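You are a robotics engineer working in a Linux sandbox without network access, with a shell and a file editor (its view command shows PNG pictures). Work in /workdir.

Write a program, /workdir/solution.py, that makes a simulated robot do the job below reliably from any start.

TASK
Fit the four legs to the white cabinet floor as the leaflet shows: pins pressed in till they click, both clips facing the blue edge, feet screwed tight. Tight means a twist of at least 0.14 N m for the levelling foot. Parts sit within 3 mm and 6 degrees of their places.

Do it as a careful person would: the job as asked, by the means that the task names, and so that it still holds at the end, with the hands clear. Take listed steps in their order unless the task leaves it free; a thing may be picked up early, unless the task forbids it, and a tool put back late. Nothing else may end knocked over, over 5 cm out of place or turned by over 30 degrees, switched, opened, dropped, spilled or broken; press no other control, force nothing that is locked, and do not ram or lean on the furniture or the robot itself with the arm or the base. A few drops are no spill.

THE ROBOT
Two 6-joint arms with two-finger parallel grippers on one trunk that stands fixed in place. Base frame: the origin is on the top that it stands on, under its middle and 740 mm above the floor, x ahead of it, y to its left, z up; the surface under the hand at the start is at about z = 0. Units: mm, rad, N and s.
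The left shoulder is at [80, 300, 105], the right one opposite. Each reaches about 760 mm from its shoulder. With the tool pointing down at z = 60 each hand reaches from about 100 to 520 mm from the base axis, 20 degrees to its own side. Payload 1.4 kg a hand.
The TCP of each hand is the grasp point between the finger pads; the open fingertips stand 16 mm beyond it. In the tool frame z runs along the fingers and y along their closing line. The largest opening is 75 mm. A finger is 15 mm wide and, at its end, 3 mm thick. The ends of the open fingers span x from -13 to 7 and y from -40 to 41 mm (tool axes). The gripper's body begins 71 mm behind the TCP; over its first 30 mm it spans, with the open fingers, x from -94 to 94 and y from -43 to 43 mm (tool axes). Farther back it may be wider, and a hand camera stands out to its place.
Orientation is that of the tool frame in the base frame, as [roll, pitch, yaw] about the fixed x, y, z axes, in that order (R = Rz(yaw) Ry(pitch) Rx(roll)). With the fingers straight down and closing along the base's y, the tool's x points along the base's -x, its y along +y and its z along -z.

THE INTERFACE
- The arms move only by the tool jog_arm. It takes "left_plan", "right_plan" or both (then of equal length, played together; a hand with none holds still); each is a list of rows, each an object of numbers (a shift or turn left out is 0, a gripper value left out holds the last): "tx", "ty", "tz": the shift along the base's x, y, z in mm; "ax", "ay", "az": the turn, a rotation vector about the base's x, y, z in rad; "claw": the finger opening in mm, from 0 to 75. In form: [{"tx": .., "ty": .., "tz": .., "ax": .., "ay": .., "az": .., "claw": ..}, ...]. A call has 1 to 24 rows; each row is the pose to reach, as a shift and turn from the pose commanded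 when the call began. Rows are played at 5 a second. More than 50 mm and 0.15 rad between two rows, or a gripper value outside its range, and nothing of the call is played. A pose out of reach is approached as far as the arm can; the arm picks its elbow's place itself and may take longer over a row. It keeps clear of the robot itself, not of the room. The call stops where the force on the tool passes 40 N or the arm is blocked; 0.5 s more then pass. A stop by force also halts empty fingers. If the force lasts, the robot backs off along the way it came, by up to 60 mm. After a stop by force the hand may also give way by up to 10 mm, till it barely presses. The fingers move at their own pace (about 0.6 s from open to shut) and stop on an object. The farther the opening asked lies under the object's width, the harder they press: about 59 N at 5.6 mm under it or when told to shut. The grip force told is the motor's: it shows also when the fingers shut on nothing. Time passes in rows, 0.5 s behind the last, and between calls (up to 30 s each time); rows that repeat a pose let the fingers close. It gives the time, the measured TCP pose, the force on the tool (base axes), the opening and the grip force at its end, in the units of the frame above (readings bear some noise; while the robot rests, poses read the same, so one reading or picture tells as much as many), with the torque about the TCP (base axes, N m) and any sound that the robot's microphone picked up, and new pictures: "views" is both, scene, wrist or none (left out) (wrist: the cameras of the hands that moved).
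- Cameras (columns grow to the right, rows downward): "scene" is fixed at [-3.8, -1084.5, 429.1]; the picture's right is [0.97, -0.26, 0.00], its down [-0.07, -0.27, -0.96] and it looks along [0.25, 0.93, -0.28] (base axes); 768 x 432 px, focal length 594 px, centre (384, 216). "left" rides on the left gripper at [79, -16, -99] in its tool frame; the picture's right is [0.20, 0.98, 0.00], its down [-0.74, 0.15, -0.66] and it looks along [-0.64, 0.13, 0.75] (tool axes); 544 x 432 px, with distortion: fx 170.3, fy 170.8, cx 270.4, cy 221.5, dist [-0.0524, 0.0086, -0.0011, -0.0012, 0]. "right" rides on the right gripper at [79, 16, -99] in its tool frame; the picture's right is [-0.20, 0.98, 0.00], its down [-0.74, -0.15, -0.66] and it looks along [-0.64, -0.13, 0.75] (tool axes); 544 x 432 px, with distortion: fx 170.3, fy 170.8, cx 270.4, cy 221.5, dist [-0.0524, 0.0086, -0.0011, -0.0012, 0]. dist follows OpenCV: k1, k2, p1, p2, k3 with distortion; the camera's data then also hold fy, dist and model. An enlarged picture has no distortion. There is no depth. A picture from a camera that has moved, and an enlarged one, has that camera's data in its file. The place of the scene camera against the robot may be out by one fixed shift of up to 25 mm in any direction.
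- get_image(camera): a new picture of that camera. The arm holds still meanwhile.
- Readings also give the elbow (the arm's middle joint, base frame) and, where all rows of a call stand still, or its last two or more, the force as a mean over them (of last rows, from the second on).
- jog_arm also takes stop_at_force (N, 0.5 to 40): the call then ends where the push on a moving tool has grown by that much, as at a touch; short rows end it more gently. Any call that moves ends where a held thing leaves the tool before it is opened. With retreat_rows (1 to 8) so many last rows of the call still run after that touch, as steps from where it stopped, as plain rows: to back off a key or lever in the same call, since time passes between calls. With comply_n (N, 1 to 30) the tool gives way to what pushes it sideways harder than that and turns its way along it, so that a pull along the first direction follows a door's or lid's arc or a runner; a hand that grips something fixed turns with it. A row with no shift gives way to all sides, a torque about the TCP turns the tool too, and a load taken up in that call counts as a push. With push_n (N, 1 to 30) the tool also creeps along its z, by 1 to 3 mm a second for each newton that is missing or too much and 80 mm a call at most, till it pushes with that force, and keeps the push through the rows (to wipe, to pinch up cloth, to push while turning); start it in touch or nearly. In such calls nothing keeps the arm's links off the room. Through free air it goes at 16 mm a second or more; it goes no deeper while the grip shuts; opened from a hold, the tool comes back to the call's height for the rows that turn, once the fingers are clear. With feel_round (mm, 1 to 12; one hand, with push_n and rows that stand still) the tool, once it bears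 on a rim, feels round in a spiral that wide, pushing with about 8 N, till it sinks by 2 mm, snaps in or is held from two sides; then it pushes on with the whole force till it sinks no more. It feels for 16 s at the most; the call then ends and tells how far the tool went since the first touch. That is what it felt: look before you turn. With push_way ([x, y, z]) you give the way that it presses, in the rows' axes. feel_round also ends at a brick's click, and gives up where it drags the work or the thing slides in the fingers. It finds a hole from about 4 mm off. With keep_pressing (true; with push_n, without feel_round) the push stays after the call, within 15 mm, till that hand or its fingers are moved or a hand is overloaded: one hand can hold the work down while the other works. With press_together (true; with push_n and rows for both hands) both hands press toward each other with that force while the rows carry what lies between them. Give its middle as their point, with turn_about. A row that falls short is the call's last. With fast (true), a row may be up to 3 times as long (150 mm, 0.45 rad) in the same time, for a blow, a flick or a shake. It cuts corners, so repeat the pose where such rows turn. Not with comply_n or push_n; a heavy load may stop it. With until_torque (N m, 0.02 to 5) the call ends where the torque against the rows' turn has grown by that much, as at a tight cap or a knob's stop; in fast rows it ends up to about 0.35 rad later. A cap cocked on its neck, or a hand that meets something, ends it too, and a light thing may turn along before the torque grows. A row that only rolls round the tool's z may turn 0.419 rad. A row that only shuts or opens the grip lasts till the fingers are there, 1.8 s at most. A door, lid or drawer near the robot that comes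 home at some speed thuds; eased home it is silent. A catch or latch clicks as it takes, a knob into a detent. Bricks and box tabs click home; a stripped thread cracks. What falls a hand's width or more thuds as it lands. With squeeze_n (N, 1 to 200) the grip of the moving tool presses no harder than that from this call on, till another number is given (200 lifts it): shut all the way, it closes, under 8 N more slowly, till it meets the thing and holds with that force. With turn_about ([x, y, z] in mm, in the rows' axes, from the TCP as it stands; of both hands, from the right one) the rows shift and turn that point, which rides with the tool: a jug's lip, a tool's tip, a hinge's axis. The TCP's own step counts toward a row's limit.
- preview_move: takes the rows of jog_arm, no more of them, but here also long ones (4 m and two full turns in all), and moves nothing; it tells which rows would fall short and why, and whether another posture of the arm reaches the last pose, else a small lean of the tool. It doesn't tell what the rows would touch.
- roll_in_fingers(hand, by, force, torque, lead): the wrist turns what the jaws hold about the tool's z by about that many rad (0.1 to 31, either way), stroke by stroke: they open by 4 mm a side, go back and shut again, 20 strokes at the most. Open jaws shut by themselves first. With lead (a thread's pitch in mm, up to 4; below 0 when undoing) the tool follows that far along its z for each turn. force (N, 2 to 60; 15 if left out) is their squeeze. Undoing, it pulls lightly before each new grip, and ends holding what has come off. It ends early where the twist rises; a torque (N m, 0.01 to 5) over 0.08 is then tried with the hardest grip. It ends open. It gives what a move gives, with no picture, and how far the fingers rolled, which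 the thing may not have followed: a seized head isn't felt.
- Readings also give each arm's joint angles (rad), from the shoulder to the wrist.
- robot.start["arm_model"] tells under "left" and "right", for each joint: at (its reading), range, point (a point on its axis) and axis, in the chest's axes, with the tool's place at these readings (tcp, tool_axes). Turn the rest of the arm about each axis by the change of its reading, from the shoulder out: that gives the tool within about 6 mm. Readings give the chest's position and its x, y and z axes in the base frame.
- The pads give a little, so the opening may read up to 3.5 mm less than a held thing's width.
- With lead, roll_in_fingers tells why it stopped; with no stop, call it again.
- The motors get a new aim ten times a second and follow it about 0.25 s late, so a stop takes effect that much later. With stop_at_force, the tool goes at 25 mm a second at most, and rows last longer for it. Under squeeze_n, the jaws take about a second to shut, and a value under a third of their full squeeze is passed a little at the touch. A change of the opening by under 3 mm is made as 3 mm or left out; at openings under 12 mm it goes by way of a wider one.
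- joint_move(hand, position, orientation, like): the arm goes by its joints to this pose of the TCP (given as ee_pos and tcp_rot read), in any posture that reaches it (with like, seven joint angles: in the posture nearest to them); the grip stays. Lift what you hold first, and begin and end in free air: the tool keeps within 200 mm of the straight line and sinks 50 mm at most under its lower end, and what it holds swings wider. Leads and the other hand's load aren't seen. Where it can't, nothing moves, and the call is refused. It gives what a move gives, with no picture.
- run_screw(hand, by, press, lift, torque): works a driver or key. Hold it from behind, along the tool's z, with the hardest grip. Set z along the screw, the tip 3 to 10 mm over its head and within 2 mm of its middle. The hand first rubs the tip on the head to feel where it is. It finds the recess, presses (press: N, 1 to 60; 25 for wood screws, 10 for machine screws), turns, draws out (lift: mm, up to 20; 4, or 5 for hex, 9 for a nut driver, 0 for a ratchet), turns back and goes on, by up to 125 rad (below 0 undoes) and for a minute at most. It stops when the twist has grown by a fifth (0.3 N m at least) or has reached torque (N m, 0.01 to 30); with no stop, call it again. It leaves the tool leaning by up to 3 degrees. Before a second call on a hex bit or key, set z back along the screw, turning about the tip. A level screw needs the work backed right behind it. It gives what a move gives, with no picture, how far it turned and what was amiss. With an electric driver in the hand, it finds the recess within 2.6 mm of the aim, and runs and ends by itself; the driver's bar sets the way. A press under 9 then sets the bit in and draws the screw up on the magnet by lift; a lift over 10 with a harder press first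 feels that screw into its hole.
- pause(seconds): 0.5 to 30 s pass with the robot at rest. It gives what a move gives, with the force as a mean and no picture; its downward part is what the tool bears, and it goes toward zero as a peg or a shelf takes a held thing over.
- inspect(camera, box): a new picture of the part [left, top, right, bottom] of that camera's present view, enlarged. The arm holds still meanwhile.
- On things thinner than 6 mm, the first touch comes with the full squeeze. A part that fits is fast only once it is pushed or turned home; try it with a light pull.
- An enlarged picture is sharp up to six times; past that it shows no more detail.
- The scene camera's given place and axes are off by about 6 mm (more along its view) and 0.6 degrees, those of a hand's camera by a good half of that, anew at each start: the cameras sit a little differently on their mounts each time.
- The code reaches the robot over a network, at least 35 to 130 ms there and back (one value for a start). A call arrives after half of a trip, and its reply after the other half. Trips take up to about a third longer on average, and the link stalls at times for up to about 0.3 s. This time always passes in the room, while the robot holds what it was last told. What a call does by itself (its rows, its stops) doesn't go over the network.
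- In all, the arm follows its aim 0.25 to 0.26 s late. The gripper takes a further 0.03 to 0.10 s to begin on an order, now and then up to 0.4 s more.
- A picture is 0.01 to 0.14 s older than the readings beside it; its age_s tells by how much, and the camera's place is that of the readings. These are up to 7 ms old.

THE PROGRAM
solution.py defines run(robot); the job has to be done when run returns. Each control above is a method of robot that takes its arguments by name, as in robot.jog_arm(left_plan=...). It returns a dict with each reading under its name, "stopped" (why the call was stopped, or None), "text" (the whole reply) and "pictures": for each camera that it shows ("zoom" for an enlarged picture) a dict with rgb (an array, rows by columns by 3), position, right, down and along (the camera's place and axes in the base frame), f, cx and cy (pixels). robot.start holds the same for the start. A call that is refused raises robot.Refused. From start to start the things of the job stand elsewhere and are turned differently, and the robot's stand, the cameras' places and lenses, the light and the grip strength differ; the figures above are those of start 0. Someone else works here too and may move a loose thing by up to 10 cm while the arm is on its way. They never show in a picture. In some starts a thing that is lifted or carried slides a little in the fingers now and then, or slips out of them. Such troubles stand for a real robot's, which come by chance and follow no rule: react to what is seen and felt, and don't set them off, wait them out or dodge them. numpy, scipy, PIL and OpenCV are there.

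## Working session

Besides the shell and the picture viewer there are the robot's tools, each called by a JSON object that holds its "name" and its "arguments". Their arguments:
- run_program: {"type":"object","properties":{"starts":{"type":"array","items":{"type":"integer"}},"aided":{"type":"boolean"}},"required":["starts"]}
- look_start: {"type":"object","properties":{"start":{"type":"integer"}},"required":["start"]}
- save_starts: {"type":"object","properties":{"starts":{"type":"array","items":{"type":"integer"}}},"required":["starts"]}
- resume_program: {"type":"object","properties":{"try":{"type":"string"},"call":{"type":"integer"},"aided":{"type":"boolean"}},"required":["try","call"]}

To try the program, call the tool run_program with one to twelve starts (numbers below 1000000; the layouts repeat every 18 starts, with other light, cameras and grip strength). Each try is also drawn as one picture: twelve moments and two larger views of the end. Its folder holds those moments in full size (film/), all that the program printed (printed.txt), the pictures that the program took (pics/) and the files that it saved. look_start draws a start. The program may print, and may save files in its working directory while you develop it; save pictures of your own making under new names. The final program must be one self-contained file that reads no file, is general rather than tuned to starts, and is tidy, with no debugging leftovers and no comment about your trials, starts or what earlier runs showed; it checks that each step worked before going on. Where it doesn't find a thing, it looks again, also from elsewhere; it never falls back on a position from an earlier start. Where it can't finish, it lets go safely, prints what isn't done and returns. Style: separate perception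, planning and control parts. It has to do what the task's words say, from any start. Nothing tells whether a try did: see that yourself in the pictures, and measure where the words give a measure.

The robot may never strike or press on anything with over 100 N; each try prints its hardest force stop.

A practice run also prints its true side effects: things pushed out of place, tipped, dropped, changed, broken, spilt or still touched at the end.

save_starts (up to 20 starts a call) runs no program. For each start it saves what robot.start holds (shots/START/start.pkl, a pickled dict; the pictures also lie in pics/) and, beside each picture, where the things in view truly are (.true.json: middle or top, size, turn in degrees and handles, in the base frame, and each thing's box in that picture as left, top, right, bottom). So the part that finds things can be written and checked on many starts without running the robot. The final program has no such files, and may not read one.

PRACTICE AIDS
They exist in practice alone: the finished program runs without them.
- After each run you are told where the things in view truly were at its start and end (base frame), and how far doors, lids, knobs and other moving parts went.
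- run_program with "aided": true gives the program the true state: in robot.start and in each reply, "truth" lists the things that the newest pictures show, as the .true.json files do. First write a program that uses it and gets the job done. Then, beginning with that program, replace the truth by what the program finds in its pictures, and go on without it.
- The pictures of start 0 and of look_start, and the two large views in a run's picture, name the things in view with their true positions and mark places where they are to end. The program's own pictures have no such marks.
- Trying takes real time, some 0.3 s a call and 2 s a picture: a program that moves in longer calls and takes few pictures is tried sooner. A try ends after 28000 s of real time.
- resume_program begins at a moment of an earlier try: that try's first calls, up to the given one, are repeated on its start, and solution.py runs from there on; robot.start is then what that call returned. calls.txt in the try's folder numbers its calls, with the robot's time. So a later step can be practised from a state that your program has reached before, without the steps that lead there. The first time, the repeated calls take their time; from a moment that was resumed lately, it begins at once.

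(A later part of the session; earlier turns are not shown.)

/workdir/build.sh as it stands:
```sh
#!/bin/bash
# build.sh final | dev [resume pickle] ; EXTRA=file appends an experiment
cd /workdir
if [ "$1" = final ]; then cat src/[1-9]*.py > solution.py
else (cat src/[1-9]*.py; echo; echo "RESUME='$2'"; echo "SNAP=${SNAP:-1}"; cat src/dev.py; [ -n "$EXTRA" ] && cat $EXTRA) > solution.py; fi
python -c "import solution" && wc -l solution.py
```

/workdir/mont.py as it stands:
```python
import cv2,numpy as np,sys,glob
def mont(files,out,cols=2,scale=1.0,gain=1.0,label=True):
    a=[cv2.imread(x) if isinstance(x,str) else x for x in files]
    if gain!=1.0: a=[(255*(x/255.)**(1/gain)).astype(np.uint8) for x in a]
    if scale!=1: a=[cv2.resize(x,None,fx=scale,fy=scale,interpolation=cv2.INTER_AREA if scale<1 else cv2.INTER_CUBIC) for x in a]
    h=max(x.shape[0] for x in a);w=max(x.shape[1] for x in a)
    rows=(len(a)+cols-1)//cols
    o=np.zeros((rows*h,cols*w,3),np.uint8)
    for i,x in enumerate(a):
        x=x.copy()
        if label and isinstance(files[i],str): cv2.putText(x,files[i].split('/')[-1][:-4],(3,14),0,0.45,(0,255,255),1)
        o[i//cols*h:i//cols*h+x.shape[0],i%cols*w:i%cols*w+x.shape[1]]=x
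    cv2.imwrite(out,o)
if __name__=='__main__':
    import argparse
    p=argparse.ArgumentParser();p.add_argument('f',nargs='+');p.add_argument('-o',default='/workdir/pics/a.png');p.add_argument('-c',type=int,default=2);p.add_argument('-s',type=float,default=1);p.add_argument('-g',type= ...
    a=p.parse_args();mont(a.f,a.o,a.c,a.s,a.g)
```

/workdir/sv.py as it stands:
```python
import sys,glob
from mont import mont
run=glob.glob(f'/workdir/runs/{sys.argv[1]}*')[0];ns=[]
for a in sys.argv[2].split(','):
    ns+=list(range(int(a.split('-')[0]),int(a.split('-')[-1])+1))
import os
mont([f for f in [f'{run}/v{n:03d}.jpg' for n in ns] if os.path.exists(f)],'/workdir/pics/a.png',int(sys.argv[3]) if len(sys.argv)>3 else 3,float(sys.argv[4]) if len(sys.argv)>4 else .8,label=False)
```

{"name": "resume_program", "arguments": {"try": "032_start405", "call": 450, "aided": true}}

```text
start 405: the program ran to its end; ended at 985 s after 134 calls; force stops 0; side effects: none; picture: runs/034_start405/film.png
truly, at the start (base frame, mm): cabinet floor middle [316.0, 162.0, 9.0], turned -98.0 degrees; leg socket middle [150.0, 371.0, 18.0], turned -83.0 degrees; leg tube middle [372.0, 372.0, 40.0], turned -100.0 degrees; toe kick clip middle [265.0, -35.0, 7.0], turned -93.0 degrees; leg socket middle [156.0, 459.0, 18.0], turned -74.0 degrees; leg tube middle [366.0, 463.0, 40.0], turned -83.0 degrees; toe kick clip middle [260.0, -143.0, 7.0], turned -103.0 degrees; leg socket middle [290.0, 367.0, 18.0], turned -82.0 degrees; leg tube middle [452.0, 368.0, 40.0], turned -125.0 degrees; leg socket middle [247.0, 438.0, 18.0], turned -88.0 degrees; leg tube middle [445.0, 468.0, 40.0], turned -74.0 degrees; locking pin middle [195.0, -16.0, 27.0], turned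 -90.0 degrees; levelling foot middle [343.0, -44.0, 19.0], turned -97.0 degrees; locking pin middle [195.0, -62.0, 27.0], turned -90.0 degrees; levelling foot middle [346.0, -124.0, 19.0], turned -75.0 degrees; locking pin middle [195.0, -108.0, 27.0], turned -90.0 degrees
truly, at the end (base frame, mm): cabinet floor middle [317.0, 162.0, 9.0], turned -98.0 degrees; leg socket middle [221.0, 90.0, 25.0], turned -120.0 degrees; toe kick clip middle [239.0, 259.0, 49.0], turned -95.0 degrees; leg socket middle [245.0, 258.0, 25.0], turned -51.0 degrees; leg tube middle [245.0, 258.0, 63.0], turned -68.0 degrees; leg socket middle [413.0, 234.0, 25.0], turned -35.0 degrees; leg tube middle [413.0, 234.0, 63.0], turned -159.0 degrees; leg socket middle [390.0, 66.0, 25.0], turned 163.0 degrees; leg tube middle [391.0, 66.0, 63.0], turned -112.0 degrees; levelling foot middle [413.0, 234.0, 98.0], turned -54.0 degrees; levelling foot middle [108.0, -78.0, 19.0], turned -75.0 degrees; levelling foot middle [431.0, -44.0, 19.0], turned -74.0 degrees; levelling foot middle [494.0, -126.0, 19.0], turned -99.0 degrees; knurled nut middle [210.0, -335.0, 12.0], turned -90.0 degrees; knurled nut middle [282.0, -335.0, 12.0], turned -90.0 degrees; red pipe middle [205.0, -263.0, 41.0], turned -90.0 degrees
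Stopped: enough
Not done: fit the foot of leg 3, fit the foot of leg 2, fit the foot of leg 1, straighten the clip of leg 1, straighten the clip of leg 2
```

```bash
cd /workdir; grep -v "^ *~" runs/034_start405/out.txt | cut -c1-170 | head -64; python sv.py 034_start405 0-8 3 0.75
```

```text
/workdir/runs/034_start405 Wed Dec 30 00:39:45 2026 10350
carry_out fit clip 0 [c450 t0 r0]
 fetch clip 0 [c450 t0 r0]
  make_room {<<run_path>.Arm object at 0x7fa3dafb9be0>: functools.partial(<bound method Job.space of <<run_path>.Job object at 0x7fa3ca6fe660>>, <<run_path>.Arm object at
   pick right foot@[ 353.6 -117.4    0. ] lean0q0 [c450 t0 r1]
    look_down_on [ 353.6 -117.4    0. ] [ 0.6  0.4  1.7  1.1  1.6 -0.5] [c451 t744 r10]
     v000 wide [ 352.6 -119.7  124.8]y80
    check_surroundings view [c454 t751 r26]
    v001 foot sup 0.94 n 189 at [ 356.8 -116.5    0.4]  d [ 3.2  0.9  0.4 -0.2 -0.1 -0. ] 0.3s foot:[346, -124] z[0, 39] t0 y-75
    fingers 0 -> 48.6 56.5N  
   set_down  [c460 t759 r51]
    low_route [21, 18, 18, 24, 35, 36, 35, 25] 0.2s
    begin_search foot [117.5 -70.1  19.2] [c463 t770 r87]
     discard_views  [c463 t770 r87]
    let_go  [c463 t770 r87]
     fingers 64 -> 63.6 0.0N  
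  SETBACK no hand can get at a clip
 recover no hand can get at a clip clip [c466 t774 r97]
  v002 wide [119.9 -69.2  74.4]y60
  TRUTH socket[221,90,25]t0y-120 tube[221,90,63]t0y132 clip[239,259,49]t0y-95 socket[245,258,25]t0y-51 tube[245,258,63]t0y-68 clip[339,-177,7]t0y-102 socket[414,234,25]t0
 fetch clip 0 [c467 t774 r99]
  take_stock  [c467 t774 r99]
   visit [117.5 -70.1   0. ] [c467 t774 r99]
    look_down_on [117.5 -70.1   0. ] [c467 t774 r99]
     v003 wide [ 140.1 -109.3  124.6]y120
   proposals foot 104,-40 116,-84 192,40 52,-4 220,8 376,216 264,28 312,20 184,-80 192,-124 356,8 256,172 0.1s
   examine foot [104. -40.   0.] [c469 t778 r109]
    v004 foot sup 0.90 n 198 at [117.5 -68.9   0.3]  d [  9.5 -26.9   0.3   0.1   0.1  -0. ] 0.3s foot:[108, -78] z[0, 39] t0 y-75
    v005 foot sup 0.29 n 58 at [115.9 -38.4  12.9] t68/-92 d [  7.9 -13.3   2.8   6.6  -2.7  -0.5] 2.6s foot:[108, -78] z[0, 39] t0 y-75
    v006 foot sup 0.89 n 194 at [117.6 -68.9   0.3]  d [ 0.1 -0.   0.   0.2  0.  -0. ] 0.2s foot:[108, -78] z[0, 39] t0 y-75
  pick right clip@[ 354.8 -168.6    0.2] lean20q20 [c471 t778 r123]
   look_down_on [ 354.8 -168.6    0. ] [0.4 0.1 2.2 0.6 1.7 0.3] [c471 t778 r123]
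    v007 wide [ 335.1 -167.4  124.7]y0
   check_surroundings view [c473 t789 r137]
    v008 clip sup 0.73 n 177 at [ 355.5 -169.9   -0.5] y-12 d [ 0.8 -1.2 -0.7 -0.1 -0.1  0. ] 0.1s clip:[339, -177] z[0, 14] t0 y-102
    v009 plate sup 0.97 n 70 at [ 355.6 -169.9   -0.2] y-12 d [ 0.1 -0.1  0.3  0.  -0.4 -0.3] 0.4s 
   v010 clip sup 0.77 n 181 at [ 355.4 -168.4    0. ] y-12 d [-0.4  1.5 -0.2 -0.   0.  -0. ] 0.1s clip:[339, -177] z[0, 14] t0 y-102
   v011 plate sup 0.93 n 67 at [ 355.2 -168.4    0.3] y-12 d [-0.2  0.   0.3  0.3 -0.1  0.6] 0.2s 
   fingers 0 -> 39.9 55.7N  
 put_on 0 [c480 t799 r164]
  enter 0 [c480 t799 r164]
   low_route [23, 18, 18, 18, 18, 24, 35, 38, 55, 90, 116] 0.8s
   line_up 0 [c482 t807 r190]
    v012 clip sup 0.74 n 172 at [257.  102.9 116.9] y-8 d [-0.1 -0.3  1.6 -0.2  0.2  0.1] 0.2s clip:[243, 95] z[116, 130] t0 y-98
    v013 tube sup 0.89 n 194 at [230.   99.1  23.1]  d [-0.5  0.3  0.1 -0.   0.1 -0. ] 0.2s tube:[221, 90] z[23, 103] t0 y132
    -> [230.1  99.1   0.1]y-8
   -> [230.1  99.1   0.1]y-8
  slide_home [230.1  99.1   0.1]y-8 41.50 [c490 t817 r231]
  let_go  [c492 t821 r259]
   fingers 55 -> 54.9 0.0N  
 see_on_leg clip 0 [c495 t825 r271]
  v014 clip sup 0.57 n 63 at [230.3  99.1  42.2] y-8 d [-0.1  0.3  0.7 -0.1  0.1 -0. ] 0.2s clip:[216, 91] z[42, 56] t0 y-94
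  v015 plate sup 0.90 n 65 at [230.1  99.   42.6] y-4 d [-0.3 -0.1  0.4  0.4 -0.2  4.3] 0.3s 
  -> [230.4  99.1  42.2]y-4
carry_out fit foot 3 [c496 t825 r273]
 fetch foot 3 [c496 t825 r273]
  pick left foot@[352.4 -34.    0. ] lean10q0 [c496 t825 r278]
   look_down_on [352.4 -34.    0. ] [0.8 0.7 1.2 1.1 1.5 0. ] [c498 t838 r292]
    v016 wide [337.2 -20.9 125.1]y-40
   check_surroundings view [c500 t843 r297]
    v017 foot sup 0.61 n 123 at [352.2 -35.8   0.3]  d [-0.2 -1.8  0.3 -0.5 -0.2 -0. ] 0.2s foot:[343, -44] z[0, 39] t0 y-97
   v018 foot sup 0.75 n 161 at [351.8 -36.    0.2]  d [-0.5 -0.2  0.2 -0.3  0.   0. ] 0.2s foot:[343, -44] z[0, 39] t0 y-97
   fingers 0 -> 48.3 55.9N  
 put_on 3 [c506 t850 r307]
```

View /workdir/pics/a.png

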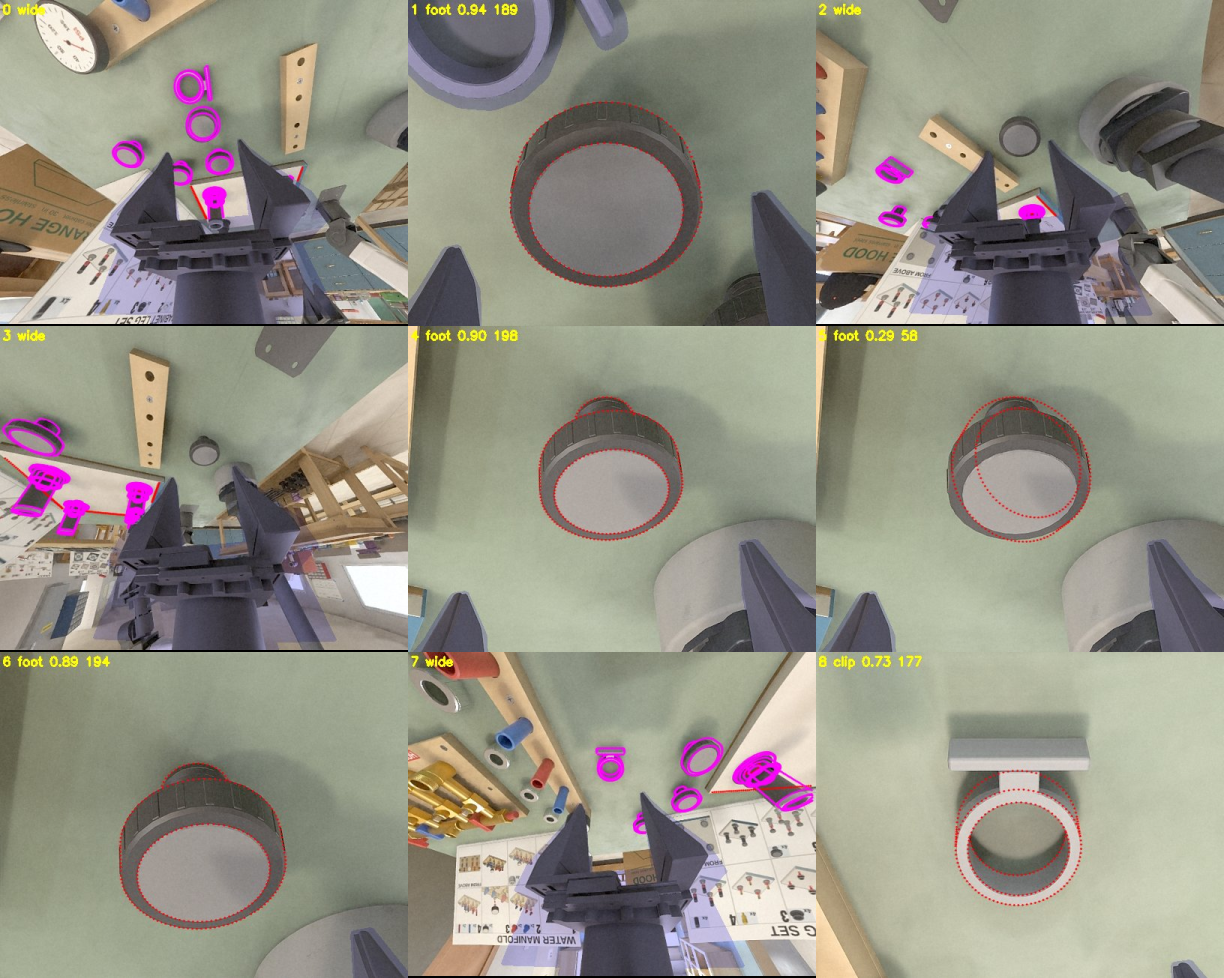

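```bash
cd /workdir; grep -A140 "carry_out fit foot 2" runs/032_start413/out.txt | grep "foot sup" | cut -c1-170; ./build.sh final; python -m pyflakes solution.py 2>&1 | head; grep -n "open(\|pickle\|truth\|RESUME" solution.py; python - <<'EOF'
import ast,re
s=open('/workdir/solution.py').read();t=ast.parse(s)
names=[n.name for n in ast.walk(t) if isinstance(n,(ast.FunctionDef,ast.ClassDef))]+[x.id for n in ast.walk(t) if isinstance(n,ast.Assign) for y in n.targets for x in ast.walk(y) if isinstance(x,ast.Name) and x.id.isupper()]
print('used once:',[n for n in set(names) if len(re.findall(r'\b'+n+r'\b',s))<2])
EOF
cp solution.py old/final_v11.py
```

```text
   v128 foot sup 0.78 n 173 at [466.   20.3   1.8]  d [-0.9 -1.5  1.8 -0.1 -0.1 -0. ] 0.1s foot:[312, -14] z[0, 39] t0 y-103
    v129 foot sup 0.72 n 133 at [376.  211.2 114.4]  d [-0.1 -0.9 -0.3  0.  -0.5  0. ] 0.1s foot:[312, 99] z[0, 39] t0 y-103
   v131 foot sup 0.87 n 175 at [366.8 216.2  88.9]  d [ 1.   0.9  0.9 -0.2 -0.   0. ] 0.4s foot:[312, 99] z[0, 39] t0 y-103
  v132 foot sup 0.82 n 164 at [365.7 215.3  80.1]  d [-0.1 -0.   1.4 -0.3 -0.2 -0. ] 0.4s foot:[312, 99] z[0, 39] t0 y-103
    v134 foot sup 0.72 n 145 at [310.6  94.3   1.6]  d [-0.6 -1.5  1.6  0.   0.3 -0. ] 0.1s foot:[312, 99] z[0, 39] t0 y-103
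   v135 foot sup 0.86 n 178 at [311.8  95.5   1.3]  d [ 1.2  1.2  1.3 -0.1 -0.1  0. ] 0.2s foot:[312, 99] z[0, 39] t0 y-103
    v136 foot sup 0.82 n 144 at [215.9 400.9 115.3]  d [ 0.2 -1.1  0.8 -0.  -0.4 -0. ] 0.1s foot:[214, 404] z[115, 153] t0 y-26
   v138 foot sup 0.81 n 164 at [204.3 394.7  88.8]  d [-0.   1.2  0.8  0.1  0.1 -0. ] 0.4s foot:[202, 397] z[88, 127] t0 y-26
2283 solution.py
python3.13: No module named pyflakes
used once: []
```

View /workdir/runs/032_start413/film.png

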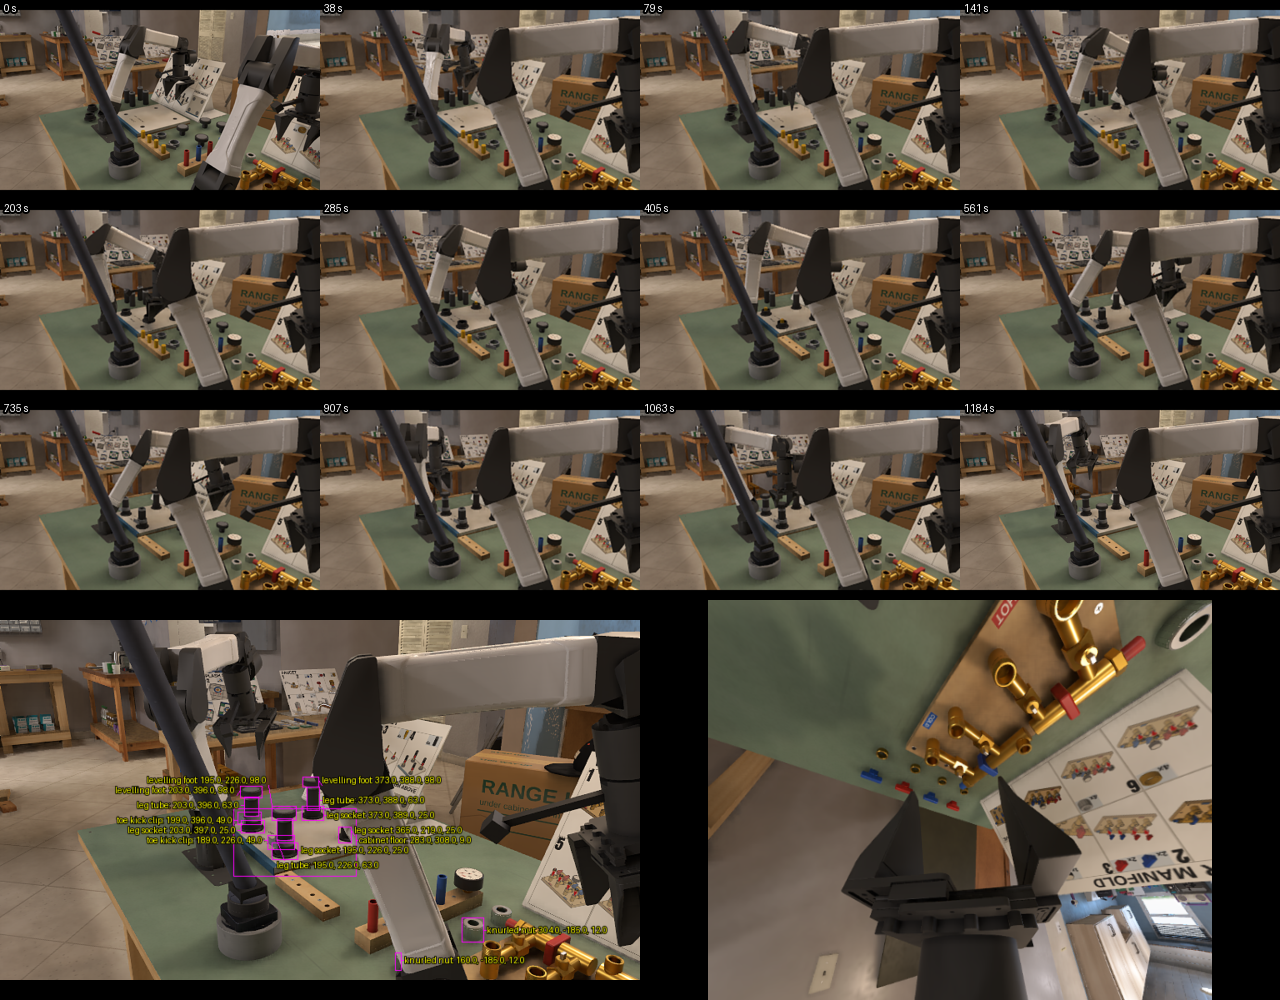

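```bash
cd /workdir; ls; cmp solution.py old/final_v11.py && echo same; wc -l solution.py; grep -n "truth\|open(\|pickle" solution.py | head -20
```

```text
all.py
an1.py
an10.py
an11.py
an12.py
an13.py
an14.py
an15.py
an16.py
an17.py
an2.py
an3.py
an4.py
an5.py
an6.py
an7.py
an8.py
an9.py
build.sh
cal.pkl
cal2.pkl
ed.py
exp.py
exp_head.py
exp_leg.py
exp_old1.py
fit1.pkl
kin.py
lg.sh
lib0.py
m18.sh
mkx.sh
mock.py
mock2.py
mont.py
old
p1.py
p10.py
p11.py
p12.py
p13.py
p14.py
p15.py
p16.py
p17.py
p18.py
p2.py
p3.py
p4.py
p5.py
p6.py
p7.py
p8.py
p9.py
pics
plot.py
runs
shots
showlog.py
solution.py
src
start0
sv.py
t1.py
t10.py
t11.py
t12.py
t13.py
t14.py
t15.py
t16.py
t17.py
t18.py
t19.py
t2.py
t20.py
t21.py
t22.py
t23.py
t24.py
t25.py
t26.py
t27.py
t28.py
t28b.py
t29.py
t3.py
t30.py
t31.py
t32.py
t33.py
t34.py
t35.py
t36.py
t4.py
t5.py
t6.py
t7.py
t8.py
t9.py
tmp
tools.py
vis0.py
x1.py
x2.py
x3.py
x4.py
x5.py
same
2283 solution.py
```

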